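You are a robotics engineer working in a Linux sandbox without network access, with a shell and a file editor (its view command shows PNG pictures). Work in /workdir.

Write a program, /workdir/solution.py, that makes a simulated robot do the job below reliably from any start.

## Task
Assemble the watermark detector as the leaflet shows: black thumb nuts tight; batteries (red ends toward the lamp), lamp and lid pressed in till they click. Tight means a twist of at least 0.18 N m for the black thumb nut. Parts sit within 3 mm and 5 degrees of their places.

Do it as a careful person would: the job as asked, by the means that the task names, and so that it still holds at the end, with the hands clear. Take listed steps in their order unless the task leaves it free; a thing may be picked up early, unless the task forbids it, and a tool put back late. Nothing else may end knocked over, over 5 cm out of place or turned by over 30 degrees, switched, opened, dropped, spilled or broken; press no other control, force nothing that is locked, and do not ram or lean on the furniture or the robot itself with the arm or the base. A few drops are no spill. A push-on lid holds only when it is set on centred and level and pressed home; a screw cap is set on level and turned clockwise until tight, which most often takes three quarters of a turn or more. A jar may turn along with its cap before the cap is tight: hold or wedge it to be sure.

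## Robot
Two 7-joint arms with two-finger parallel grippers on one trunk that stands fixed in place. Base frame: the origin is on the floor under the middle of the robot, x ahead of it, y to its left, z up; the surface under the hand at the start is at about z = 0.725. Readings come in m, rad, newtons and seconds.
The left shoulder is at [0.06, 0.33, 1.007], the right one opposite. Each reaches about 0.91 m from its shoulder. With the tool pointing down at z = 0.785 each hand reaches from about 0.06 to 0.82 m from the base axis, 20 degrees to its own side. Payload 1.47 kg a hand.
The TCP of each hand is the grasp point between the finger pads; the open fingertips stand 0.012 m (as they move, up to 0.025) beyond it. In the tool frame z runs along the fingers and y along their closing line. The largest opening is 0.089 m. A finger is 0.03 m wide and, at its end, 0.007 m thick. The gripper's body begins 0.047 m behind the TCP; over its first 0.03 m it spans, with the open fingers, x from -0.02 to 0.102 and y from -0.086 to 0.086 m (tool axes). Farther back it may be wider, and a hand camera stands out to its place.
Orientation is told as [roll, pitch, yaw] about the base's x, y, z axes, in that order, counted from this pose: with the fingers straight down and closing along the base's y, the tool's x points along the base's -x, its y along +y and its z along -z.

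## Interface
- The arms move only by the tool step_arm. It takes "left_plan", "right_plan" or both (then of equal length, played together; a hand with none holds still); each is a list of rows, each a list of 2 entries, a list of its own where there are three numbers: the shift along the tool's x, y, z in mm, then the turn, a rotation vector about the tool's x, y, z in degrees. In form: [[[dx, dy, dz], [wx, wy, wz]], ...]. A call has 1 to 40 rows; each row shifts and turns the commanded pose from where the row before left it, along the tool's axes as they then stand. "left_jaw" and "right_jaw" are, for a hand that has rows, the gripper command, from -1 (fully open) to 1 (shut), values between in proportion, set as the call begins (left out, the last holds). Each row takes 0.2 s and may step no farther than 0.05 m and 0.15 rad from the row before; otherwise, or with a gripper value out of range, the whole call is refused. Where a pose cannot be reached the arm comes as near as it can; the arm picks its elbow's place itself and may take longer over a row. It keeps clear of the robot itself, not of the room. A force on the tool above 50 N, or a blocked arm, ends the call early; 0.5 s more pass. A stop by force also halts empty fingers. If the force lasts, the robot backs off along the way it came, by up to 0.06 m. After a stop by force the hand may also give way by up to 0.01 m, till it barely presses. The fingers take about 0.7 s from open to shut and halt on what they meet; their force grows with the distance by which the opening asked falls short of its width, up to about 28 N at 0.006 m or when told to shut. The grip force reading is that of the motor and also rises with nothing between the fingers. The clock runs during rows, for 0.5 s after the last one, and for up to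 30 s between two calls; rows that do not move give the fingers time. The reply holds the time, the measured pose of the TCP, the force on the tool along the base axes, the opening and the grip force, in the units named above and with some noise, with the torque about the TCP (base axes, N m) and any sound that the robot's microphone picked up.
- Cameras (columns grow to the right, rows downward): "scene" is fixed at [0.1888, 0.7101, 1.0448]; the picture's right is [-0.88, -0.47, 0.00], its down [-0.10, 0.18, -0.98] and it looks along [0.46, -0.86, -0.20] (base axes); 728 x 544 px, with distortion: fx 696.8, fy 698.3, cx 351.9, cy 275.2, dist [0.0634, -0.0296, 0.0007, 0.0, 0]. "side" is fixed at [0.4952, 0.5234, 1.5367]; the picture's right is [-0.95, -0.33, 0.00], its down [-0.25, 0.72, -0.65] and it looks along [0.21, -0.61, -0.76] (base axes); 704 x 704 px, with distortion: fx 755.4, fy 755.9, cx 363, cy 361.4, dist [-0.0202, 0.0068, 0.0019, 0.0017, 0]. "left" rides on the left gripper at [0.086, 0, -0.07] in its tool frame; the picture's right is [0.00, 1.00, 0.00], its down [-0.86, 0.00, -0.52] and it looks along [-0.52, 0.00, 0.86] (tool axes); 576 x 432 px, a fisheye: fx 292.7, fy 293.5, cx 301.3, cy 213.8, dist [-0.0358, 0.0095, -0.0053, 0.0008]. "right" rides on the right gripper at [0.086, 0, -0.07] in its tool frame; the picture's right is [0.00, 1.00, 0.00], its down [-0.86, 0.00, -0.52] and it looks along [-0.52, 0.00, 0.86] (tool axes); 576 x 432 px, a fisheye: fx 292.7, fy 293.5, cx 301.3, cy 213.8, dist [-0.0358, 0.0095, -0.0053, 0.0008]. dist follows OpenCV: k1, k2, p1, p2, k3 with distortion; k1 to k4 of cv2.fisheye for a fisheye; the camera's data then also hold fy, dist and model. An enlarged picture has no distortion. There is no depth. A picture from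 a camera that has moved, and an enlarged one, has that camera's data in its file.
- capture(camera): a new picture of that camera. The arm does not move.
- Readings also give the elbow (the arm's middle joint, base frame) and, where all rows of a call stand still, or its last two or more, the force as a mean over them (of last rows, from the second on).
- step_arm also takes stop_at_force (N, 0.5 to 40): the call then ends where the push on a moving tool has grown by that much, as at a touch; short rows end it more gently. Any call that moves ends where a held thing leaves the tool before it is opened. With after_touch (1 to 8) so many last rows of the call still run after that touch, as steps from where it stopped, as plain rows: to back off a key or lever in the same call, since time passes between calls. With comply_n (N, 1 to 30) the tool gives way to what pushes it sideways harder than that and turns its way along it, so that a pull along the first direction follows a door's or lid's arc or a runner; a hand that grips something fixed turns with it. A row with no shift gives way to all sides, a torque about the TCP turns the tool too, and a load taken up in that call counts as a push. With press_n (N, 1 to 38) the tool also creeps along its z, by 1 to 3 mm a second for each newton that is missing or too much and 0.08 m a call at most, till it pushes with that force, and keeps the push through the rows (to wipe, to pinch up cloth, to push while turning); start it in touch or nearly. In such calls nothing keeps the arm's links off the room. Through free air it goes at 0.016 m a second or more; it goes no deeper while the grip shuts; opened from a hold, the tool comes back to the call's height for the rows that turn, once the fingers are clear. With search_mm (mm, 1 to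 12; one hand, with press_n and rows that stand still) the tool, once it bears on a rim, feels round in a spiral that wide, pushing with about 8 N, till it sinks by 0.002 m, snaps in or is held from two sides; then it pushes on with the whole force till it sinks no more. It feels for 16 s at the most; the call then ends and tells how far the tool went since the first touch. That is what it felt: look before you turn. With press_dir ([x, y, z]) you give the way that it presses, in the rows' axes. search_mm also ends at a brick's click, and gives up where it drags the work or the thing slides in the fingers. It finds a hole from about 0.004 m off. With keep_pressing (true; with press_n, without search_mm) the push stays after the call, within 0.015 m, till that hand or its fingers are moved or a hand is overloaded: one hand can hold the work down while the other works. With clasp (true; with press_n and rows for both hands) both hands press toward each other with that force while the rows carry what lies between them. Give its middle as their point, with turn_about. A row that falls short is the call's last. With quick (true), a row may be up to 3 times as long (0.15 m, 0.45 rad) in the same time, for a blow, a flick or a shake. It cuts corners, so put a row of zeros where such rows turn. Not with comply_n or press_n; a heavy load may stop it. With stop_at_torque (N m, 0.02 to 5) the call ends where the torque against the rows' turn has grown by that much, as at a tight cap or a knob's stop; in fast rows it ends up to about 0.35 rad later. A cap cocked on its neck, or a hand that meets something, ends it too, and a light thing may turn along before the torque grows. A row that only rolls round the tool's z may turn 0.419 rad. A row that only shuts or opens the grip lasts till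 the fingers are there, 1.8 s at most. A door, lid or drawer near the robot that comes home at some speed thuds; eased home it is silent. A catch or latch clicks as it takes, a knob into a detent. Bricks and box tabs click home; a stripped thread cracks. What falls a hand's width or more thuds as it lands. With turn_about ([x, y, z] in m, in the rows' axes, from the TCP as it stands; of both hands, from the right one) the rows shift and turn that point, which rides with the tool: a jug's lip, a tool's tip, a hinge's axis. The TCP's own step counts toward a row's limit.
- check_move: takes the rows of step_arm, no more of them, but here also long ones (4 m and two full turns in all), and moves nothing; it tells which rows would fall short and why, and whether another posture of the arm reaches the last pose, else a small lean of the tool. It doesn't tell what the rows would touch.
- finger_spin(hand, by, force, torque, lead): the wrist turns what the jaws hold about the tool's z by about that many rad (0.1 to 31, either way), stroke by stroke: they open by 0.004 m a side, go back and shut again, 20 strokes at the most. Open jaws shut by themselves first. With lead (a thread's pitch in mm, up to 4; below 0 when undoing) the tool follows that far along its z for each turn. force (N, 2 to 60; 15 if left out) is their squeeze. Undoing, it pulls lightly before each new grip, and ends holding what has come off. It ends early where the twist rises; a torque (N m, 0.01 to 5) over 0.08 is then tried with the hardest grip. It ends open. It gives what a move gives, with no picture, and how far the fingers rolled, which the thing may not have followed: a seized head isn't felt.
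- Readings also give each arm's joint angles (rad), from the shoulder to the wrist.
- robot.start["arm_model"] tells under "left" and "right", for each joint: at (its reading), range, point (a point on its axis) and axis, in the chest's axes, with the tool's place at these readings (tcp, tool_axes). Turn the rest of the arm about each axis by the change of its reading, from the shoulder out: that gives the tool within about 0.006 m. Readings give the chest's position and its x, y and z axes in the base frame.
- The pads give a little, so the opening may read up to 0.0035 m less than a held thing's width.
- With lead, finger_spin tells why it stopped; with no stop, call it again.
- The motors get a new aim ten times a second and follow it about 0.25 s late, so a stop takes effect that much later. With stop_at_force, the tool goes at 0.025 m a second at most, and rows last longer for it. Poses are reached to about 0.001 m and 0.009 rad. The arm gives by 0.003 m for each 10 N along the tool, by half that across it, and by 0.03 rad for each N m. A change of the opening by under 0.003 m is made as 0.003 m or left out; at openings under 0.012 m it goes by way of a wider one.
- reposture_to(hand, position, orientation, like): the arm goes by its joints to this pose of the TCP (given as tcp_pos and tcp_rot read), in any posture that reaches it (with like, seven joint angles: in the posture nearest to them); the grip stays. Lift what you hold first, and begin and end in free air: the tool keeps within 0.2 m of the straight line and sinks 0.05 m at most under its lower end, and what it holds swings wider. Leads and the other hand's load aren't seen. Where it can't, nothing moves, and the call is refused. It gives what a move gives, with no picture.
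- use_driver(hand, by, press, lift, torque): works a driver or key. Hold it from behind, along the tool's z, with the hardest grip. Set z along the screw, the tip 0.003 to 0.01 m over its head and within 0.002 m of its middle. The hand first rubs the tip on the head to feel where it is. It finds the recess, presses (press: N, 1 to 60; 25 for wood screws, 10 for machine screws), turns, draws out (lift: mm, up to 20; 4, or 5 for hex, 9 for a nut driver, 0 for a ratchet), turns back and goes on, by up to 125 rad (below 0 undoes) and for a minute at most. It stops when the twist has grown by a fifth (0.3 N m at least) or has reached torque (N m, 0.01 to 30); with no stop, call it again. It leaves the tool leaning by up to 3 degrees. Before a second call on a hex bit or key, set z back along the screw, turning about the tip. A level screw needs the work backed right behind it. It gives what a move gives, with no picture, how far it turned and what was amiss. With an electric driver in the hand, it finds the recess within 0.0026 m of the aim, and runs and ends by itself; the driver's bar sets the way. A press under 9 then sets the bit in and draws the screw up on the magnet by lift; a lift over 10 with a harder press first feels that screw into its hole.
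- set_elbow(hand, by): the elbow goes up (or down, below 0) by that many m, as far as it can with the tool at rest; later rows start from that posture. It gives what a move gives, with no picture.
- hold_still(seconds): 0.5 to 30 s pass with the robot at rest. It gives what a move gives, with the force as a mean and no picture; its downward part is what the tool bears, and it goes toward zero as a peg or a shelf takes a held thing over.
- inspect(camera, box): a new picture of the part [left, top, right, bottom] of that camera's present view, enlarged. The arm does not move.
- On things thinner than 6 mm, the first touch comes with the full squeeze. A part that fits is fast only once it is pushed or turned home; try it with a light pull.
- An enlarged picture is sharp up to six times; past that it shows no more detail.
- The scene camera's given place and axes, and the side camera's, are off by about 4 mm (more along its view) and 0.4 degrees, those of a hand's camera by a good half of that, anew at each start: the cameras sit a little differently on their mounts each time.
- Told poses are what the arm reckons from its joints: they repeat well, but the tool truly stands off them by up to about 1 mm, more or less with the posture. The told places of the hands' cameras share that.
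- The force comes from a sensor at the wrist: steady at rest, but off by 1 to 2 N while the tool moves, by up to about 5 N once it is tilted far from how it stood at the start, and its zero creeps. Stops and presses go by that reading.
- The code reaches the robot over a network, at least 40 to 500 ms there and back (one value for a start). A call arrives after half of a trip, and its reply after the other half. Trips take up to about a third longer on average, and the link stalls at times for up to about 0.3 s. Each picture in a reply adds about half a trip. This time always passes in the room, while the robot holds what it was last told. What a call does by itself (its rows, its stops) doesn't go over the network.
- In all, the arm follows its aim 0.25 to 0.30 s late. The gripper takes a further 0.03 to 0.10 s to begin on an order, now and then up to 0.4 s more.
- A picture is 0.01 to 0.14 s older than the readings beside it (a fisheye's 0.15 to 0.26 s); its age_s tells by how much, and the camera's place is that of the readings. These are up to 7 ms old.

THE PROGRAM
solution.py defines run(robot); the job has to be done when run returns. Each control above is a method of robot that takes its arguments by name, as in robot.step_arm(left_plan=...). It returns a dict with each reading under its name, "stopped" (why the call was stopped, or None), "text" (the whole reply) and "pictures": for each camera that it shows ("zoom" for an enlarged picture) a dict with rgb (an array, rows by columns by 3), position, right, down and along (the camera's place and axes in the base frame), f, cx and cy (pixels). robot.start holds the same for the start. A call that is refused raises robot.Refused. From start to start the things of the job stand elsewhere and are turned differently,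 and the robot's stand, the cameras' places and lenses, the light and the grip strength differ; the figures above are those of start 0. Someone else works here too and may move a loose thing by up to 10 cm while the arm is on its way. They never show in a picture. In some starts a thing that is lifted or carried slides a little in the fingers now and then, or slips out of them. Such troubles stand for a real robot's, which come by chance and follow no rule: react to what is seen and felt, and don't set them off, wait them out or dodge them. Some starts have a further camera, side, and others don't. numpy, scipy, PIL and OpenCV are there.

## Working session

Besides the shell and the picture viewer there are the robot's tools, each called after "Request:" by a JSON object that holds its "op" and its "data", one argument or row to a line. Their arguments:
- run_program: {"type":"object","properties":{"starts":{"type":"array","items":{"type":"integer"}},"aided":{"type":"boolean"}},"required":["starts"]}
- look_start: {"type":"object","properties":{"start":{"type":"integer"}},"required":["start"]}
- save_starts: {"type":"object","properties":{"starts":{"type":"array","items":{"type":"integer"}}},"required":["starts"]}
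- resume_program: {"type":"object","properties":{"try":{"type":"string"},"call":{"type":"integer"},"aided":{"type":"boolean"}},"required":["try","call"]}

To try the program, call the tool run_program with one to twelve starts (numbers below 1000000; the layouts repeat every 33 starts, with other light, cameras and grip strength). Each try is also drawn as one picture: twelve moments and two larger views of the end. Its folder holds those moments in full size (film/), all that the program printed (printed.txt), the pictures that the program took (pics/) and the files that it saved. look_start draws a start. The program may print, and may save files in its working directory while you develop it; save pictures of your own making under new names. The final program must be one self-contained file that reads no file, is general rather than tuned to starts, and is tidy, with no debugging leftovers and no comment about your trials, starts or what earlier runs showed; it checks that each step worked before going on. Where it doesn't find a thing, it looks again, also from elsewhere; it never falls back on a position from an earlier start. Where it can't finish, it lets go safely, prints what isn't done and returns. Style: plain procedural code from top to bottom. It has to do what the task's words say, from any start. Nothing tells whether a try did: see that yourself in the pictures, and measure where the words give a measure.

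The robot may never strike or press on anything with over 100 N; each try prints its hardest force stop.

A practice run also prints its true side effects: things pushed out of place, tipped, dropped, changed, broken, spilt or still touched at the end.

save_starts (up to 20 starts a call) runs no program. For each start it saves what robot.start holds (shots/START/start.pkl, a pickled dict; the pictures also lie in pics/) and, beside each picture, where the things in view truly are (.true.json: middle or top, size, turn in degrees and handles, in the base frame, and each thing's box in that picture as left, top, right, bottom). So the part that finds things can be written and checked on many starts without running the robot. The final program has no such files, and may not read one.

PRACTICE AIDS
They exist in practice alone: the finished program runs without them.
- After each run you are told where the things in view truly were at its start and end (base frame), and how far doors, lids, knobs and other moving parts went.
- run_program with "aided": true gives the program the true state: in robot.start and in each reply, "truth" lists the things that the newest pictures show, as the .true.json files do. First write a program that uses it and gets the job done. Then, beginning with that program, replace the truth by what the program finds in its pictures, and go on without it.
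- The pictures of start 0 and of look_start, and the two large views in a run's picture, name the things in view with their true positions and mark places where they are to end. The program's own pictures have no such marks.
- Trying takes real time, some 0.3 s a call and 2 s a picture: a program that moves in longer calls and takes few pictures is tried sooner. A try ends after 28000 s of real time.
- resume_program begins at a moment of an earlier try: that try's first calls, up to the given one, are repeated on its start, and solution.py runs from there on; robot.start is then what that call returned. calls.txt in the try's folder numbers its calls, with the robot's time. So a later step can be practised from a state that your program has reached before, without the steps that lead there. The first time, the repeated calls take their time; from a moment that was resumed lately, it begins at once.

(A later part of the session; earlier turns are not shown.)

```bash
cd /workdir && cat src/e_plan.py
```

```text
# ---------------------------------------------------------------- planning

# seat: the part's middle in the base's frame; rim: how far above its seat it may first touch something;
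# rest: how far above its seat it stays until it is pressed or screwed home. All in millimetres.
Step = namedtuple("Step", "thing seat rim rest clicks")
STEPS = [
    Step(STAMP, (POCKET, 0, PLATE + 4), 16, 0, False),
    Step(BLOCK, (POCKET, 0, PLATE + 18), 8, 0, False),
    Step(FRAME, (POCKET, 0, PLATE + 31), 16, 0, False),
    Step(NUT, (POCKET, -POST, PLATE + 40.5), 10, 6, False),
    Step(NUT, (POCKET, POST, PLATE + 40.5), 10, 6, False),
    Step(FILTER, (SLOT, 0, PLATE + 21), 16, 0, False),
    Step(LAMP, (SOCKET, 0, PLATE + 16), 6, 1.3, True),
    Step(BATTERY, (TRAY, -9.5, PLATE + 7), 9, 4.6, True),
    Step(BATTERY, (TRAY, 9.5, PLATE + 7), 9, 4.6, True),
    Step(LID, (TRAY, 0, PLATE + 9.5), 14, 1.5, True),
]
TILTS = np.array([0, 15, -15, 30, -30, 45, 60]) * DEG
PAD = np.array([(x, 0, -z) for x in np.linspace(-15, 15, 16) for z in range(38)]) * MM
CAMERA_AND_WRIST = [box((70, 112), (-22, 22), (-104, -62), "finger"), box((27, 90), (-9, 9), (-150, -85), "finger"),
                    box((-48, 48), (-52, 52), (-300, -130), "finger")]
# Where the fingers can take hold of the base: how far along it, the width there, and the height of their tips.
HANDLES = [(33, 54.8, PLATE + 5), (SOCKET, 36.8, PLATE + 1.8), (TRAY - 8, 40, PLATE + 1.8)]
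DETOUR, SLIDE = 3.0, 2.0


def seat_of(step):
    return pose(np.array(step.seat) * MM)


def built(count):
    """The solids of the base with its first parts in, in the base's frame."""
    return [(BASE.solids, np.eye(4))] + [(step.thing.solids, seat_of(step)) for step in STEPS[:count]]


def assembly(count):
    return [(solids, world.base @ T) for solids, T in built(count)]


def surroundings(part=None):
    """What stands on the table apart from the base, this part and its stand."""
    return [(other.thing.solids, other.pose) for other in world.loose if other is not part] + [
        stand for stand in world.stands if part is None or norm(stand[1][:2, 3] - part.pose[:2, 3]) > 15 * MM]


def clearance(tools, gaps, bodies):
    """The least distance between the hand, at each of these poses and openings, and the bodies."""
    room = np.full(len(tools), np.inf)
    near = [(s, T) for solids, T in bodies for s in solids if len(tools)
            and norm(tools[:, :2, 3] - apply(T, s.centre)[:2], axis=1).min() < 0.17 + norm(s.half)]
    if not near:
        return room
    centres = np.array([apply(T, s.centre) for s, T in near])
    frames, halves = np.array([T[:3, :3] for _, T in near]), np.array([s.half for s, _ in near])
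    gaps = np.broadcast_to(np.round(gaps, 4), room.shape)
    for gap in np.unique(gaps):
        hand = gripper(min(gap, WIDE_OPEN)) + CAMERA_AND_WRIST
        middle, half = np.array([s.centre for s in hand]).T, np.array([s.half for s in hand]).T
        chosen = np.flatnonzero(gaps == gap)
        for some in np.array_split(chosen, 1 + len(chosen) * len(centres) // 4000):
            R, p = tools[some, None, :3, :3], tools[some, None, :3, 3]
            theirs = frames.swapaxes(-1, -2) @ R
            mine = np.broadcast_to(np.eye(3), theirs.shape)
            crossed = np.cross(mine[..., None, :], theirs[..., None, :, :]).reshape(theirs.shape[:2] + (9, 3))
            axes = np.concatenate([mine, theirs, unit(crossed)], 2)
            apart = axes @ ((centres - p)[..., None, :] @ R).swapaxes(-1, -2) - axes @ middle
            extent = np.abs(axes @ theirs.swapaxes(-1, -2)) @ halves[..., None] + np.abs(axes) @ half
            room[some] = (np.abs(apart) - extent).max(2).min((1, 2))
    return room


def footprint(bodies):
    """The map's cells that lie under the bodies."""
    grid = np.zeros(world.bare.shape, np.uint8)
    for solids, T in bodies:
        for s in solids:
            corners = apply(T, s.centre + s.half * np.array(list(product((-1, 1), repeat=3))))[:, :2]
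            cells = np.round((corners - MAP_LOW) / MAP_STEP)[:, ::-1].astype(np.int32)
            cv2.fillConvexPoly(grid, cv2.convexHull(cells), 1)
    return grid > 0


def room_map(bodies):
    """For each cell of the map, the distance to the bodies, to anything unknown and to the table's edge."""
    in_front = MAP_LOW[0] + np.arange(len(world.bare))[:, None] * MAP_STEP < world.leaflets
    return distance_transform_edt((world.bare | world.covered) & in_front & ~footprint(bodies)) * MAP_STEP


def room_at(room, points):
    cells = np.clip(np.round((points[..., :2] - MAP_LOW) / MAP_STEP).astype(int), 0, np.array(room.shape) - 1)
    return room[cells[..., 0], cells[..., 1]]


def symmetries(thing):
    """The turns that leave the thing as it was."""
    if thing is NUT:
        return [pose(yaw=a) for a in np.arange(0, 360, 30) * DEG]
    if thing is BATTERY:
        return [pose(roll=a) for a in np.arange(-90, 91, 15) * DEG]
    return [pose(yaw=yaw, roll=roll) for yaw in ([0] if thing is LAMP else [0, np.pi])
            for roll in ([0, np.pi] if thing in (BLOCK, FRAME) else [0])]


def grasps(thing, T):
    """Ways to grip the thing as it lies at T: tool poses in its own frame, the widths gripped, and costs."""
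    height = half_height(thing, T)
    axes = {LAMP.name: (1, 2), BATTERY.name: (0,)}.get(thing.name, range(3))
    lines = [(np.arctan2(T[1, k], T[0, k]) + turn, 2 * thing.half[k], k) for k in axes for turn in (0, np.pi)
             if abs(T[2, k]) < 0.3 and thing.half[k] < 35 * MM]
    if thing is NUT and abs(T[2, 2]) > 0.9:
        lines = [(heading(T) + turn, 2 * thing.half[0], 0) for turn in np.arange(0, 360, 30) * DEG]
    depths = [d * MM for d in (13, 10, 6.5, 3) if d * MM < T[2, 3] + height - TABLE - 0.9 * MM][:2]
    rows = []
    for (line, width, k), tilt, depth, aside in product(lines, TILTS, depths, (0, -6, 6) if thing is BATTERY else [0]):
        hand = pose(yaw=line - np.pi / 2, pitch=tilt) @ FINGERS_DOWN
        pad = apply(hand, PAD + UP * reach_of_tips(width))
        lift = height - depth - pad[:, 2].min()
        middle = pad[pad[:, 2] + lift < height].mean(0)
        hand[:3, 3] = T[:3, 3] + [-middle[0], -middle[1], lift] + aside * MM * unit(hand[:3, 0] * [1, 1, 0])
        wanted = 10 * MM if thing in (NUT, BATTERY) else depths[0]
        cost = (tilt / 0.6) ** 2 + abs(depth - wanted) * 60 + abs(aside) * 0.03 + (thing is FILTER and k > 0)
        rows.append((inv(T) @ hand, width, cost))
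    if not rows:
        raise Trouble(f"the {thing.name} lies so that the fingers cannot grip it")
    return SimpleNamespace(**dict(zip(("grip", "width", "cost"), map(np.array, zip(*rows)))))


def letting_go(width):
    return np.maximum(width + 6 * MM, 14 * MM)


def lean_cost(tools):
    """The fingers have to close level, and neither the camera nor the wrist may come down to the table."""
    tilt = np.arcsin(np.clip(tools[..., 2, 0], -1, 1))
    fine = (np.abs(tools[..., 2, 1]) < 0.1) & (tools[..., 2, 2] < 0) & (tilt > -33 * DEG) & (tilt < 63 * DEG)
    return np.where(fine, (tilt / 0.6) ** 2, np.inf)


def seatings(number, T):
    """The grasps of a part lying at T with which the fingers have room at its seat."""
    step = STEPS[number]
    key = (number, tuple(np.round(T[2, :3], 1)), round((T[2, 3] - TABLE) / MM))
    if key not in world.seatings:
        ways = grasps(step.thing, T)
        seats = seat_of(step) @ np.array(symmetries(step.thing))
        tools = seats[:, None] @ ways.grip
        lean = lean_cost(tools)
        i, j = np.nonzero(lean < (0.01 if step.thing is NUT else np.inf))
        raised = pose(UP * (step.rest + (step.thing is BATTERY) * 1.8) * MM) @ tools[i, j]
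        room = clearance(raised, letting_go(ways.width[j]), built(number))
        cost = ways.cost[j] + lean[i, j] + crowding(room, 0.8 * MM)
        i, j, cost = (x[np.isfinite(cost)] for x in (i, j, cost))
        world.seatings[key] = SimpleNamespace(grip=ways.grip[j], width=ways.width[j], seat=seats[i], cost=cost)
    return world.seatings[key]


def effort(tools):
    """For each hand, the cost of working at these tool poses and of coming down to them."""
    high = tools.copy()
    high[..., 2, 3] = TRAVEL
    crowded = crowding(leaflet_room(tools), 8 * MM)
    return np.array([(strain(hand, tools) + strain(hand, high)) / 2 + crowded for hand in HANDS])


def picking_costs(T, ways, bodies):
    grips, index = np.unique(np.round(ways.grip, 6), axis=0, return_inverse=True)
    widths = np.zeros(len(grips))
    widths[index.ravel()] = ways.width
    return (effort(T @ grips) + crowding(clearance(T @ grips, widths + 12 * MM, bodies), 2 * MM))[:, index.ravel()]


def seating_costs(number, ways, base):
    """A nut is turned all the way round, so the hand needs room at every roll."""
    tools = base @ ways.seat @ ways.grip
    cost = ways.cost + effort(tools)
    if STEPS[number].thing is NUT:
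        cost += crowding(leaflet_room(tools).min(-1, keepdims=True, initial=1), 8 * MM)
    return cost


def cheapest(costs, ways, **more):
    """The best of the ways by its costs for each hand; the hand that is at work already is slightly preferred."""
    costs = costs + np.array([[0.2 * (hand != world.active)] for hand in HANDS])
    if not np.isfinite(costs).any():
        return None
    h, k = np.unravel_index(costs.argmin(), costs.shape)
    return SimpleNamespace(**{**{name: values[k] for name, values in vars(ways).items()}, **more,
                              "hand": HANDS[h], "cost": costs[h, k]})


def direct_way(number, part, T):
    """How one hand can take the part from T to its seat; None if none can."""
    ways = seatings(number, T)
    if not len(ways.cost):
        return None
    costs = picking_costs(T, ways, surroundings(part) + assembly(number)) + seating_costs(number, ways, world.base)
    return cheapest(costs, ways, part=part, goal=None)


def free_spots(part):
    """Places on the table where the part can be set down, those near the base and with much room first."""
    room = room_map(surroundings(part) + world.stands + assembly(0))
    spots = MAP_LOW + np.argwhere(room > norm(part.thing.half[:2]) + 15 * MM) * MAP_STEP
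    middle = (world.base[:2, 3] + [0.45, 0]) / 2
    costs = norm(spots - middle, axis=1) - 2 * np.minimum(room_at(room, spots), 0.075)
    chosen = []
    for spot in spots[np.argsort(costs)[:3000]]:
        if len(chosen) < 10 and all(norm(spot - other) > 0.05 for other in chosen):
            chosen.append(spot)
    if not chosen:
        raise Trouble(f"there is no free place for the {part.thing.name}")
    return chosen


def on_table(thing, T):
    return at_height(T, TABLE + half_height(thing, T))


def detour(number, part):
    """How one hand can set the part down where a hand can take it on to its seat; None if there is no such way."""
    first = grasps(part.thing, part.pose)
    bodies = surroundings(part) + assembly(number)
    picking = first.cost + picking_costs(part.pose, first, bodies)
    resting = on_table(part.thing, shifted(part.pose, -part.pose[:3, 3]))
    goals = np.array([pose(np.r_[spot, 0], yaw) @ resting
                      for spot in free_spots(part) for yaw in np.arange(0, 360, 20) * DEG])
    onward = seatings(number, resting)
    seating = seating_costs(number, onward, world.base)
    rough = (picking[:, None] + effort(goals[:, None] @ first.grip)).min((0, 2))
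    rough += (seating[:, None] + effort(goals[:, None] @ onward.grip)).min((0, 2), initial=np.inf)
    rough += np.arange(len(goals)) * 0.002
    tips = (resting @ first.grip)[:, 2] @ np.array([[x, 0, 0.025, 1] for x in (-0.015, 0.015)]).T
    picking += np.where(tips.min(1) > TABLE - 2 * MM, 0, np.inf)
    ways = []
    for goal in goals[[k for k in np.argsort(rough)[:8] if np.isfinite(rough[k])]]:
        way = cheapest(picking + picking_costs(goal, first, bodies), first, part=part, goal=goal)
        rest = way and direct_way(number, part, goal)
        if rest:
            way.cost += rest.cost + DETOUR
            ways.append(way)
    return min(ways, key=lambda way: way.cost, default=None)


def choose(number):
    """The best way to go on with this step."""
    parts = [part for part in world.loose if part.thing is STEPS[number].thing]
    ways = [way for way in (direct_way(number, part, part.pose) for part in parts) if way]
    if min((way.cost for way in ways), default=np.inf) > DETOUR + 1:
        ways += [way for way in (detour(number, part) for part in parts) if way]
    return min(ways, key=lambda way: way.cost, default=None)


def outlook(number, bases):
    """What the steps from this one on would cost with the base at each of these places."""
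    total, parts = np.zeros(len(bases)), list(world.loose)
    for n, step in list(enumerate(STEPS))[number:]:
        k = next((k for k, part in enumerate(parts) if part.thing is step.thing), None)
        part = None if k is None else parts.pop(k)
        T = part.pose if part else RESTINGS[step.thing.name][0]
        ways, possible = seatings(n, T), np.isfinite(total)
        if not len(ways.cost):
            continue
        picking = np.minimum(picking_costs(T, ways, surroundings(part)), DETOUR * (1 + (step.thing is FILTER)))
        total[possible] += (seating_costs(n, ways, bases[possible, None]) + picking[:, None]).min((0, 2))
    return total


def between(start, end, share):
    return pose(start[:3, 3] + (end[:3, 3] - start[:3, 3]) * share,
                heading(start) + wrap(heading(end) - heading(start)) * share)


def tips_at(point, yaw, tilt, gap, depth):
    """The tool pose at which the fingertips, up to this depth, are centred on the point and reach down to it."""
    hand = pose(yaw=yaw, pitch=tilt) @ FINGERS_DOWN
    pad = apply(hand, PAD + UP * reach_of_tips(gap))
    lowest = pad[pad[:, 2] < pad[:, 2].min() + depth]
    return shifted(hand, point - np.r_[lowest[:, :2].mean(0), lowest[:, 2].min()])


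def handles(number):
    """The grasps of the base, in its own frame, with room for the fingers."""
    grip, width, cost = map(np.array, zip(*[
        (tips_at(np.array([along, 0, low]) * MM, side, tilt, width * MM, 5 * MM), width * MM,
         (tilt / 0.6) ** 2 + 0.5 * (low < PLATE + 3))
        for (along, width, low), side, tilt in product(HANDLES, (0, np.pi), TILTS[:5])]))
    cost += np.where(clearance(grip, width + 10 * MM, built(number)) > 0.5 * MM, 0, np.inf)
    return SimpleNamespace(grip=grip, width=width, cost=cost)


def better_place(number):
    """How to slide the base to where the remaining steps go better; None if it is best left where it is."""
    present = outlook(number, world.base[None])[0]
    if present < 2 * SLIDE + 0.5 * (len(STEPS) - number):
        return None
    offsets = np.array(list(product(np.arange(-0.16, 0.01, 0.02), np.arange(-0.12, 0.13, 0.02),
                                    np.arange(-90, 91, 15) * DEG)))
    goals = np.array([pose(world.base[:3, 3] + [x, y, 0], heading(world.base) + turn) for x, y, turn in offsets])
    paths = np.array([[between(world.base, goal, share) for share in np.linspace(0, 1, 13)] for goal in goals])
    rim = BASE.edges[(BASE.edges[:, 14] == 0) & (BASE.edges[:, 2] < 5.5 * MM)][::4, :3] * [1.02, 1.04, 0]
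    room = room_at(room_map(surroundings()), rim @ paths[..., :3, :3].swapaxes(-1, -2) + paths[..., None, :3, 3]).min(2)
    clear = room.min(1) >= min(15 * MM, room[0, 0])
    goals, paths, offsets, room = (x[clear] for x in (goals, paths, offsets, room))
    ways = handles(number)
    tools = paths[:, ::2, None] @ ways.grip
    sliding = ways.cost + effort(tools).max(2)
    sliding[np.array([np.abs(np.diff(roll_of(hand, tools), axis=1)).max(1) > 2 for hand in HANDS])] = np.inf
    costs = SLIDE + 15 * norm(offsets[:, :2], axis=1) + np.abs(offsets[:, 2]) + 0.5 * sliding.min((0, 2))
    costs += 40 * np.maximum(0.04 - room[:, -1], 0)
    some = np.flatnonzero(np.isfinite(costs))
    totals = np.full(len(goals), np.inf)
    totals[some] = costs[some] + outlook(number, goals[some])
    for k in np.argsort(totals)[:10]:
        crowded = clearance(tools[k].reshape(-1, 4, 4), np.tile(ways.width, 7) + 10 * MM, surroundings())
        way = cheapest(sliding[:, k] + crowding(crowded.reshape(7, -1).min(0), 4 * MM), ways, goal=goals[k])
        if way and totals[k] < present:
            return way
    return None
```

```bash
cd /workdir && cat src/x_debug.py dv.py
```

```text
import pickle, time, traceback, builtins
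np.set_printoptions(precision=2, suppress=True, linewidth=250)
SHOWN, LOGF, RESUME, STOP_AT, TROUBLES, LAST = [0], open("log.txt", "w"), None, None, [], {}


def log(*a):
    builtins.print(f"[{world.reading['clock']:.0f} #{world.robot.n}]", *[np.round(x, 4) if isinstance(x, float) else x for x in a], file=LOGF, flush=True)


def print(*a):
    log("PRINT", *a)
    builtins.print(f"[{world.reading['clock']:.0f} p{world.placed}]", *a)


def six(T):
    return untwist(T) * np.repeat([1000, 57.3], 3)


def show(name, view, items, score, others=()):
    im = (255 * (view.rgb[..., ::-1] / 255) ** 0.7).astype(np.uint8).copy()
    for th, T in items:
        seen = outline(th, T, view, [o for o in others if o[0] is not th.solids or norm(o[1] - T) > 1e-6] + [view.hand])
        if seen.count < 3:
            continue
        _, _, off, found, px = find_edges(view, seen, 0.6 * MM)
        for a, o, f in zip(pixels(view, seen.place), off, found):
            cv2.circle(im, (int(a[0] * 16), int(a[1] * 16)), 16, (0, 255, 0) if f and abs(o) < max(.35 * MM, .8 * px) else (0, 0, 255), -1, cv2.LINE_AA, 4)
    SHOWN[0] += 1
    name = f"v{SHOWN[0]:03d}_{name}"
    cv2.putText(im, name, (4, 14), 0, 0.5, (0, 255, 255))
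    cv2.imwrite(name + ".jpg", im)
    lens = dict(view.lens); lens["rgb"] = cv2.imencode(".png", lens["rgb"])[1]
    pickle.dump(dict(pic=lens, tool=view.tool, gap=2 * (view.hand[0][2].centre[1] * -1 - 0.0035), mount=inv(view.told) @ view.camera, tint=view.table,
                     items=[(th.name, T) for th, T in items], base=world.base, placed=world.placed), open(name + ".pkl", "wb"))
    return name


class Counting:
    def __init__(self, robot, n=0):
        self.r, self.n, self.start, self.Refused = robot, n, robot.start, robot.Refused

    def __getattr__(self, name):
        def call(**kw):
            self.n += 1
            return getattr(self.r, name)(**kw)
        return call


ALL = {t.name: t for t in (BASE, STAMP, BLOCK, FRAME, NUT, FILTER, LAMP, BATTERY, LID)}


def freeze(x):
    if isinstance(x, Solid):
        return ("solid", tuple(x))
    if isinstance(x, SimpleNamespace):
        return ("thing", x.name) if hasattr(x, "edges") else ("ns", freeze(vars(x)))
    if isinstance(x, dict):
        return {k: freeze(v) for k, v in x.items()}
    if isinstance(x, list):
        return [freeze(v) for v in x]
    if isinstance(x, tuple):
        return ("tuple", [freeze(v) for v in x])
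    return x


def thaw(x):
    if isinstance(x, dict):
        return {k: thaw(v) for k, v in x.items()}
    if isinstance(x, list):
        return [thaw(v) for v in x]
    if isinstance(x, tuple):
        k, v = x
        return Solid(*v) if k == "solid" else ALL[v] if k == "thing" else SimpleNamespace(**thaw(v)) if k == "ns" else tuple(thaw(v))
    return x



def checkpoint(name, **extra):
    d = {k: v for k, v in vars(world).items() if k not in ("robot", "seatings")}
    pickle.dump(freeze(dict(world=d, extra=extra, n=world.robot.n)), open(f"cp_{name}.pk", "wb"))
    log("CHECKPOINT", name, "call", world.robot.n)


def restore(robot, path):
    d = thaw(pickle.load(open("/workdir/runs/" + path, "rb")))
    world.fastened = set()
    vars(world).update(d["world"])
    world.robot, world.seatings = Counting(robot, d["n"]), {}
    return SimpleNamespace(**d["extra"])


def state(hand):
    r = world.reading
    return f"tcp {np.array(r[hand + '_tcp_pos']) * 1000} F {r[hand + '_contact_force']} T {r[hand + '_torque']} gap {r[hand + '_finger_gap']} gf {r[hand + '_gripper_force']} j7 {last_joint(hand):.2f}"


def hook(name, before=None, after=None):
    f = globals()[name]

    def wrapped(*a, **k):
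        if before:
            before(*a, **k)
        try:
            r = f(*a, **k)
        except Trouble:
            if after and name in ("sight", "measure", "seat_height", "fit_base", "calibrate"):
                after("FAILED", *a, **k)
            raise
        if after:
            after(r, *a, **k)
        return r
    globals()[name] = wrapped


def a_look(view, *a):
    LAST["view"], LAST["fits"], LAST["base"] = view, [], None
    if len(a) == 1:
        log("  wide", show("wide", view, [], 0))


def a_judge(r, thing, *a, **k):
    LAST["fits"].append((thing, r[0], r[1]))


def best_fit(name, others=()):
    if not LAST["fits"]:
        return show(name, LAST["view"], [], 0)
    thing, T, score = max(LAST["fits"], key=lambda f: f[2])
    items = [(thing, T)] + ([(BASE, world.base)] if LAST["base"] is not None and world.base is not None else [])
    return f"{show(name, LAST['view'], items, score, list(others) + [(thing.solids, T)])} {thing.name} {np.array([f[2] for f in LAST['fits']])} at {T[:3, 3] * 1000} {heading(T) / DEG:.0f} base {LAST['base']}"


def a_fit(r, thing, *a, **k):
    if thing is BASE:
        LAST["base"] = round(float(r[1]), 2)


def near_assembly():
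    return [] if world.base is None else assembly(world.placed)


def a_play(r, hand, path, gap=None, settle=0, **o):
    notes = [l for l in world.reading["text"].split("\n") if l and "joints allow" not in l and not l.startswith(("left_", "right_", "clock", "chest"))]
    if notes or ("stop_at_torque" in o and twist_felt(hand) > 0.06):
        log("    play", hand, len(path), o, state(hand), [n[:110] for n in notes])


def b_step(number):
    log("STEP", number, STEPS[number].thing.name)
    if number not in LAST:
        LAST[number] = 1
        checkpoint(str(number))
    if number == STOP_AT:
        raise SystemExit


def a_way(w, *a):
    log("  way", w and (w.hand, round(w.cost, 2), "w", round(w.width * 1000), "grip", six(w.grip), "part", getattr(w, "part", None) and w.part.pose[:3, 3] * 1000, "goal", w.goal if w.goal is None else (w.goal[:2, 3] * 1000, round(heading(w.goal) / DEG))))


def a_measure(r, number, way):
    log("  measure", r or "", best_fit("measure", near_assembly()), "held", six(way.held @ way.grip), "base", world.base is not None and np.r_[world.base[:3, 3] * 1000, heading(world.base) / DEG])


def a_lower(r, hand, *a):
    w = world.held
    log("  lowered", r, a, state(hand), "" if not w or w.goal is not None or world.base is None else six(inv(world.base @ pose(w.seat[:3, 3])) @ tool(hand) @ w.held @ inv(w.seat) @ pose(w.seat[:3, 3])))


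hook("look", after=a_look)
hook("judge", after=a_judge)
hook("fit", after=a_fit)
hook("play", after=a_play)
hook("recognise", before=lambda *a: LAST.update(n=len(LAST["fits"])), after=lambda r, *a: LAST["n"] or log("  recognise", best_fit("rec")))
hook("remember", after=lambda r, thing, T: log("  FOUND", thing.name, T[:3, 3] * 1000, round(heading(T) / DEG)))
hook("sight", after=lambda r, *a: log("  sight", r or "", best_fit("sight", near_assembly())))
hook("carry_out", before=b_step)
hook("choose", after=a_way)
hook("better_place", after=a_way)
hook("measure", after=a_measure)
hook("lower", after=a_lower)
hook("close_on", after=lambda r, hand, *a: log("  closed", state(hand)))
hook("seat_height", after=lambda r, n: log("  seat_height", r if isinstance(r, str) else r * 1000, best_fit("seat", near_assembly()[:n + 1])))
hook("unwind", before=lambda hand: log("  UNWIND", world.reading[hand + "_joint angles"]), after=lambda r, hand: log("  unwound", world.reading[hand + "_joint angles"]))
hook("screw", after=lambda r, *a: log("  screwed", a, r))
hook("calibrate", after=lambda r, hand: log("  calibrated", r or "", hand, world.calibrated, six(world.mount[hand])))
hook("slide_base", after=lambda r, way: log("  slid", np.r_[world.base[:3, 3] * 1000, heading(world.base) / DEG], LAST["base"], show("slid", LAST["view"], [(BASE, world.base)], 0)))
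hook("fit_base", after=lambda r, view, *a: r and log("  base lost", LAST["base"], show("lost", view, [], 0)))
ATTEMPTS = 4
real_run, real_begin = run, begin


def run(robot):
    global begin, prepare
    t0 = time.time()
    if RESUME:
        begin = lambda r: restore(robot, RESUME)
        first, real_carry = int(RESUME.split("_")[-1][:-3]), carry_out
        prepare = lambda: None
        globals()["carry_out"] = lambda n: n >= first and real_carry(n)
    try:
        real_run(Counting(robot))
    except SystemExit:
        pass
    except Exception:
        print(traceback.format_exc()[-900:])
    log("real seconds", time.time() - t0)
import glob,pickle,json,time,sys
exec(''.join(open(f).read() for f in sorted(glob.glob('/workdir/src/[a-g]_*.py'))))
np.set_printoptions(precision=2, suppress=True, linewidth=250)
ALL={t.name:t for t in (BASE,STAMP,BLOCK,FRAME,NUT,FILTER,LAMP,BATTERY,LID)}
def load(f):
    d=pickle.load(open(f,'rb')); pic=dict(d['pic']); pic['rgb']=cv2.imdecode(pic['rgb'],1)
    v=make_view(pic,d['tool'],d['gap'],d['mount'],d['tint']); d['items']=[(ALL[n],T) for n,T in d['items']]
    return v,SimpleNamespace(**d)
def six(T): return untwist(T)*np.repeat([1000,57.3],3)
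def draw(view,items,others=[],gamma=0.7):
    im=(255*(view.rgb[...,::-1]/255)**gamma).astype(np.uint8).copy()
    for th,T in items:
        seen=outline(th,T,view,[o for o in others if o[0] is not th.solids]+[view.hand])
        if seen.count<3: continue
        _,_,off,found,px=find_edges(view,seen,0.6*MM)
        for a,o,f in zip(pixels(view,seen.place),off,found): cv2.circle(im,(int(a[0]*16),int(a[1]*16)),16,(0,255,0) if f and abs(o)<max(.35*MM,.8*px) else (0,0,255),-1,cv2.LINE_AA,4)
    return im
def montage(ims,cols,out='/tmp/m.png',sc=1):
    H=max(i.shape[0] for i in ims);W=max(i.shape[1] for i in ims)
    M=np.zeros(((len(ims)+cols-1)//cols*H,cols*W,3),np.uint8)
    for k,i in enumerate(ims): M[k//cols*H:k//cols*H+i.shape[0],k%cols*W:k%cols*W+i.shape[1]]=i
    cv2.imwrite(out,cv2.resize(M,None,fx=sc,fy=sc,interpolation=cv2.INTER_AREA))
```

```bash
cd /workdir && for s in 0 2 4 5 6 7 8 10 11 13 14 24; do echo "=== $s"; grep -E "STEP [6-9]|heard|PRINT" runs/026_start$s/log.txt | sed 's/np.float64//g; s/array//g; s/  */ /g' | sed -E 's/tcp \[[^]]*\]//; s/ T \[[^]]*\]//' | cut -c1-220; done
```

```text
=== 0
[234 #149] PRINT Trouble: the black thumb nut is not where it was
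[669 #411] STEP 6 orange lamp plug
[718 #440] play left 18 {'stop_at_force': 20}  F [-0.5, 0.6, 1.2] gap 0.0 gf 19.5 j7 -1.09 ['heard: snap', 'stopped in row 18 (left hand): the force on the tool changed by as much as was asked; the commanded pose now l']
[719 #441] STEP 7 battery
[776 #469] play right 21 {'stop_at_force': 20}  F [-4.6, -3.3, 17.5] gap 0.0 gf 20.6 j7 1.78 ['heard: snap']
[778 #470] STEP 8 battery
[831 #492] play right 21 {'stop_at_force': 20}  F [-4.0, -1.1, 16.8] gap 0.0 gf 20.9 j7 1.80 ['heard: snap']
[833 #493] STEP 9 grey battery lid
[913 #532] play right 18 {'stop_at_force': 20}  F [-0.9, 0.1, 2.4] gap 0.0 gf 22.2 j7 -1.36 ['heard: snap', 'stopped in row 18 (right hand): the force on the tool changed by as much as was asked; the commanded pose now '
[914 #533] PRINT The detector is assembled.
=== 2
[767 #374] STEP 6 orange lamp plug
[838 #409] play left 18 {'stop_at_force': 20}  F [-0.3, -0.5, 0.8] gap 0.0 gf 20.0 j7 -1.10 ['heard: snap', 'stopped in row 18 (left hand): the force on the tool changed by as much as was asked; the commanded pose now l'
[840 #410] STEP 7 battery
[892 #437] play left 21 {'stop_at_force': 20}  F [-6.5, -0.1, 17.5] gap 0.0 gf 21.6 j7 0.43 ['heard: snap']
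[895 #438] STEP 8 battery
[950 #466] play left 21 {'stop_at_force': 20}  F [-5.0, 0.3, 16.9] gap 0.0 gf 22.2 j7 -1.04 ['heard: snap']
[952 #467] STEP 9 grey battery lid
[1008 #493] play left 18 {'stop_at_force': 20}  F [-1.2, -0.5, 3.0] gap 0.0 gf 22.5 j7 1.88 ['heard: snap', 'stopped in row 18 (left hand): the force on the tool changed by as much as was asked; the commanded pose now l'
[1010 #494] PRINT The detector is assembled.
=== 4
[742 #406] STEP 6 orange lamp plug
[793 #437] play left 18 {'stop_at_force': 20}  F [0.2, 0.9, 1.6] gap 0.0 gf 22.9 j7 0.65 ['heard: snap', 'stopped in row 17 (left hand): the force on the tool changed by as much as was asked; the commanded pose now l']
[795 #438] STEP 7 battery
[848 #468] play left 21 {'stop_at_force': 20}  F [0.7, 1.9, 2.6] gap 0.0 gf 18.4 j7 -0.73 ['heard: snap', 'stopped in row 21 (left hand): the force on the tool changed by as much as was asked; the commanded pose now l']
[849 #469] STEP 8 battery
[908 #503] play left 21 {'stop_at_force': 20}  F [-0.1, 1.2, 1.5] gap 0.0 gf 23.0 j7 -2.17 ['heard: snap', 'stopped in row 21 (left hand): the force on the tool changed by as much as was asked; the commanded pose now l']
[910 #504] STEP 9 grey battery lid
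[929 #512] PRINT Trouble: the fingers did not close on the grey battery lid
[933 #514] STEP 9 grey battery lid
[935 #516] PRINT Trouble: the grey battery lid is not where it was
[940 #518] STEP 9 grey battery lid
[1010 #553] play left 18 {'stop_at_force': 20}  F [-1.4, 1.6, 3.0] gap 0.0 gf 22.0 j7 0.87 ['heard: snap', 'stopped in row 18 (left hand): the force on the tool changed by as much as was asked; the commanded pose now l']
[1011 #554] PRINT The detector is assembled.
=== 5
[638 #382] STEP 6 orange lamp plug
[688 #411] play left 18 {'stop_at_force': 20}  F [-0.4, 0.3, -0.1] gap 0.0 gf 23.1 j7 -2.69 ['heard: snap', 'stopped in row 16 (left hand): the force on the tool changed by as much as was asked; the commanded pose now l'
[690 #412] STEP 7 battery
[734 #437] play left 21 {'stop_at_force': 20}  F [-0.1, 0.3, -1.2] gap 0.0 gf 22.4 j7 -1.14 ['heard: snap', 'stopped in row 19 (left hand): the force on the tool changed by as much as was asked; the commanded pose now l'
[736 #438] STEP 8 battery
[740 #440] PRINT Trouble: the battery lies otherwise than it seemed
[744 #442] STEP 8 battery
[783 #464] play left 21 {'stop_at_force': 20}  F [-0.1, 0.8, 0.2] gap 0.0 gf 22.5 j7 -2.57 ['heard: snap', 'stopped in row 20 (left hand): the force on the tool changed by as much as was asked; the commanded pose now l']
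[785 #465] STEP 9 grey battery lid
[834 #492] play left 18 {'stop_at_force': 20}  F [-0.4, 1.8, 1.0] gap 0.0 gf 21.8 j7 0.27 ['heard: snap', 'stopped in row 15 (left hand): the force on the tool changed by as much as was asked; the commanded pose now l']
[835 #493] PRINT The detector is assembled.
=== 6
[895 #400] STEP 6 orange lamp plug
[964 #432] play left 18 {'stop_at_force': 20}  F [-0.2, -0.4, -0.2] gap 0.0 gf 18.9 j7 -0.38 ['heard: snap', 'stopped in row 14 (left hand): the force on the tool changed by as much as was asked; the commanded pose now l
[966 #433] STEP 7 battery
[1030 #461] play left 21 {'stop_at_force': 20}  F [0.1, -0.4, 0.8] gap 0.0 gf 22.1 j7 -0.51 ['heard: snap', 'stopped in row 20 (left hand): the force on the tool changed by as much as was asked; the commanded pose now l'
[1032 #462] STEP 8 battery
[1097 #489] play left 21 {'stop_at_force': 20}  F [-0.4, 0.3, 1.5] gap 0.0 gf 21.9 j7 -2.01 ['heard: snap', 'stopped in row 20 (left hand): the force on the tool changed by as much as was asked; the commanded pose now l'
[1100 #490] STEP 9 grey battery lid
[1141 #511] play left 0 {}  F [-0.2, 0.0, 0.4] gap 0.0532 gf 0.1 j7 -2.01 ['heard: snap']
[1143 #512] PRINT The detector is assembled.
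=== 7
[613 #355] STEP 6 orange lamp plug
[656 #380] play left 18 {'stop_at_force': 20}  F [-0.9, -0.1, 0.5] gap 0.0 gf 22.5 j7 0.24 ['heard: snap', 'stopped in row 15 (left hand): the force on the tool changed by as much as was asked; the commanded pose now l']
[658 #381] STEP 7 battery
[705 #411] play left 21 {'stop_at_force': 20}  F [-0.5, 0.0, 0.4] gap 0.0 gf 22.7 j7 -1.16 ['heard: snap', 'stopped in row 19 (left hand): the force on the tool changed by as much as was asked; the commanded pose now l']
[707 #412] STEP 8 battery
[757 #441] play left 21 {'stop_at_force': 20}  F [-1.2, 0.2, 1.1] gap 0.0 gf 22.1 j7 0.38 ['heard: snap', 'stopped in row 20 (left hand): the force on the tool changed by as much as was asked; the commanded pose now l']
[758 #442] STEP 9 grey battery lid
[788 #458] play left 0 {}  F [-0.8, -0.3, -0.2] gap 0.0531 gf 0.0 j7 0.36 ['heard: snap']
[790 #459] PRINT The detector is assembled.
=== 8
[266 #140] PRINT Trouble: the fingers did not close on the black thumb nut
[273 #144] PRINT Trouble: the black thumb nut is not where it was
[787 #406] STEP 6 orange lamp plug
[850 #443] play left 18 {'stop_at_force': 20}  F [-0.7, -0.1, 0.4] gap 0.0 gf 21.1 j7 -0.81 ['heard: snap', 'stopped in row 16 (left hand): the force on the tool changed by as much as was asked; the commanded pose now l'
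[852 #444] STEP 7 battery
[912 #476] play left 21 {'stop_at_force': 20}  F [-1.8, 0.2, 1.1] gap 0.0 gf 22.9 j7 -2.37 ['heard: snap', 'stopped in row 20 (left hand): the force on the tool changed by as much as was asked; the commanded pose now l']
[913 #477] STEP 8 battery
[919 #479] PRINT Trouble: the battery lies otherwise than it seemed
[924 #481] STEP 8 battery
[1006 #529] play left 21 {'stop_at_force': 20}  F [-0.6, 0.0, 1.5] gap 0.0 gf 21.9 j7 -0.88 ['heard: snap', 'stopped in row 19 (left hand): the force on the tool changed by as much as was asked; the commanded pose now l'
[1008 #530] STEP 9 grey battery lid
[1061 #558] play left 18 {'stop_at_force': 20}  F [-1.4, 0.0, 1.1] gap 0.0 gf 21.8 j7 -0.88 ['heard: snap', 'stopped in row 17 (left hand): the force on the tool changed by as much as was asked; the commanded pose now l'
[1063 #559] PRINT The detector is assembled.
=== 10
[234 #142] PRINT Trouble: the right hand was stopped on its way (stopped in row 7 (right hand): the held thing left the tool; the commanded pose is now the measured one)
[248 #149] PRINT Trouble: the blue clamp frame is not where it was
[789 #448] STEP 6 orange lamp plug
[848 #482] play left 18 {'stop_at_force': 20}  F [-0.6, -0.3, 0.9] gap 0.0 gf 23.2 j7 -1.13 ['heard: snap', 'stopped in row 15 (left hand): the force on the tool changed by as much as was asked; the commanded pose now l'
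[850 #483] STEP 7 battery
[905 #513] play left 21 {'stop_at_force': 20}  F [-0.9, 0.0, 1.3] gap 0.0 gf 23.0 j7 1.79 ['heard: snap', 'stopped in row 21 (left hand): the force on the tool changed by as much as was asked; the commanded pose now l']
[906 #514] STEP 8 battery
[1072 #638] PRINT Trouble: the battery does not go into its seat
[1089 #643] STEP 8 battery
[1143 #669] play left 21 {'stop_at_force': 20}  F [-1.5, 0.3, 1.7] gap 0.0 gf 22.3 j7 -2.47 ['heard: snap', 'stopped in row 21 (left hand): the force on the tool changed by as much as was asked; the commanded pose now l'
[1144 #670] STEP 9 grey battery lid
[1197 #700] play left 18 {'stop_at_force': 20}  F [-0.8, -0.1, 1.7] gap 0.0 gf 21.4 j7 0.53 ['heard: snap', 'stopped in row 16 (left hand): the force on the tool changed by as much as was asked; the commanded pose now l'
[1199 #701] PRINT The detector is assembled.
=== 11
[678 #400] PRINT Trouble: the green filter slide does not sit in its place
[756 #448] STEP 6 orange lamp plug
[810 #477] play left 18 {'stop_at_force': 20}  F [0.2, 0.2, -0.1] gap 0.0 gf 22.2 j7 1.82 ['heard: snap', 'stopped in row 15 (left hand): the force on the tool changed by as much as was asked; the commanded pose now l']
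[811 #478] STEP 7 battery
[862 #506] play left 21 {'stop_at_force': 20}  F [-0.6, 0.6, 1.0] gap 0.0 gf 22.0 j7 0.46 ['heard: snap', 'stopped in row 22 (left hand): the force on the tool changed by as much as was asked; the commanded pose now l']
[864 #507] STEP 8 battery
[913 #534] play left 21 {'stop_at_force': 20}  F [-5.6, 2.0, 16.4] gap 0.0 gf 23.0 j7 -0.99 ['heard: snap']
[915 #535] STEP 9 grey battery lid
[959 #558] play left 18 {'stop_at_force': 20}  F [-0.5, 0.2, 0.6] gap 0.0 gf 21.9 j7 1.96 ['heard: snap', 'stopped in row 19 (left hand): the force on the tool changed by as much as was asked; the commanded pose now l']
[961 #559] PRINT The detector is assembled.
=== 13
[704 #439] STEP 6 orange lamp plug
[768 #478] play left 18 {'stop_at_force': 20}  F [-0.8, 0.9, 0.3] gap 0.0 gf 18.3 j7 -0.29 ['heard: snap', 'stopped in row 15 (left hand): the force on the tool changed by as much as was asked; the commanded pose now l']
[770 #479] STEP 7 battery
[813 #504] play left 21 {'stop_at_force': 20}  F [-1.2, 1.1, 1.0] gap 0.0 gf 16.8 j7 -1.76 ['heard: snap', 'stopped in row 18 (left hand): the force on the tool changed by as much as was asked; the commanded pose now l']
[814 #505] STEP 8 battery
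[881 #549] play left 21 {'stop_at_force': 20}  F [-1.1, 1.5, 2.5] gap 0.0 gf 16.3 j7 -0.28 ['heard: snap', 'stopped in row 19 (left hand): the force on the tool changed by as much as was asked; the commanded pose now l']
[882 #550] STEP 9 grey battery lid
[918 #572] play left 0 {}  F [-0.4, 0.7, 0.0] gap 0.0532 gf 0.1 j7 -0.29 ['heard: snap']
[920 #573] PRINT The detector is assembled.
=== 14
[671 #390] STEP 6 orange lamp plug
[751 #430] play left 18 {'stop_at_force': 20}  F [-0.2, -0.1, -0.2] gap 0.0 gf 22.8 j7 -0.94 ['heard: snap', 'stopped in row 17 (left hand): the force on the tool changed by as much as was asked; the commanded pose now l
[752 #431] STEP 7 battery
[812 #461] play right 21 {'stop_at_force': 20}  F [0.0, 0.2, 1.1] gap 0.0 gf 22.2 j7 2.08 ['heard: snap', 'stopped in row 21 (right hand): the force on the tool changed by as much as was asked; the commanded pose now ']
[814 #462] STEP 8 battery
[868 #485] play right 21 {'stop_at_force': 20}  F [-0.3, -0.1, 2.6] gap 0.0 gf 22.3 j7 0.48 ['heard: snap', 'stopped in row 21 (right hand): the force on the tool changed by as much as was asked; the commanded pose now '
[869 #486] STEP 9 grey battery lid
[899 #503] play right 0 {}  F [0.2, 0.3, 0.1] gap 0.0532 gf 0.0 j7 0.50 ['heard: snap']
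[901 #504] PRINT The detector is assembled.
=== 24
[688 #357] PRINT Trouble: the left hand was stopped on its way (stopped in row 6 (left hand): the held thing left the tool; the commanded pose is now the measured one)
[720 #379] PRINT Trouble: the green filter slide is not where it was
[750 #396] PRINT Trouble: the green filter slide is not where it was
[781 #413] PRINT Trouble: the green filter slide is not where it was
[781 #413] PRINT Not done: green filter slide, orange lamp plug, battery, battery, grey battery lid
```

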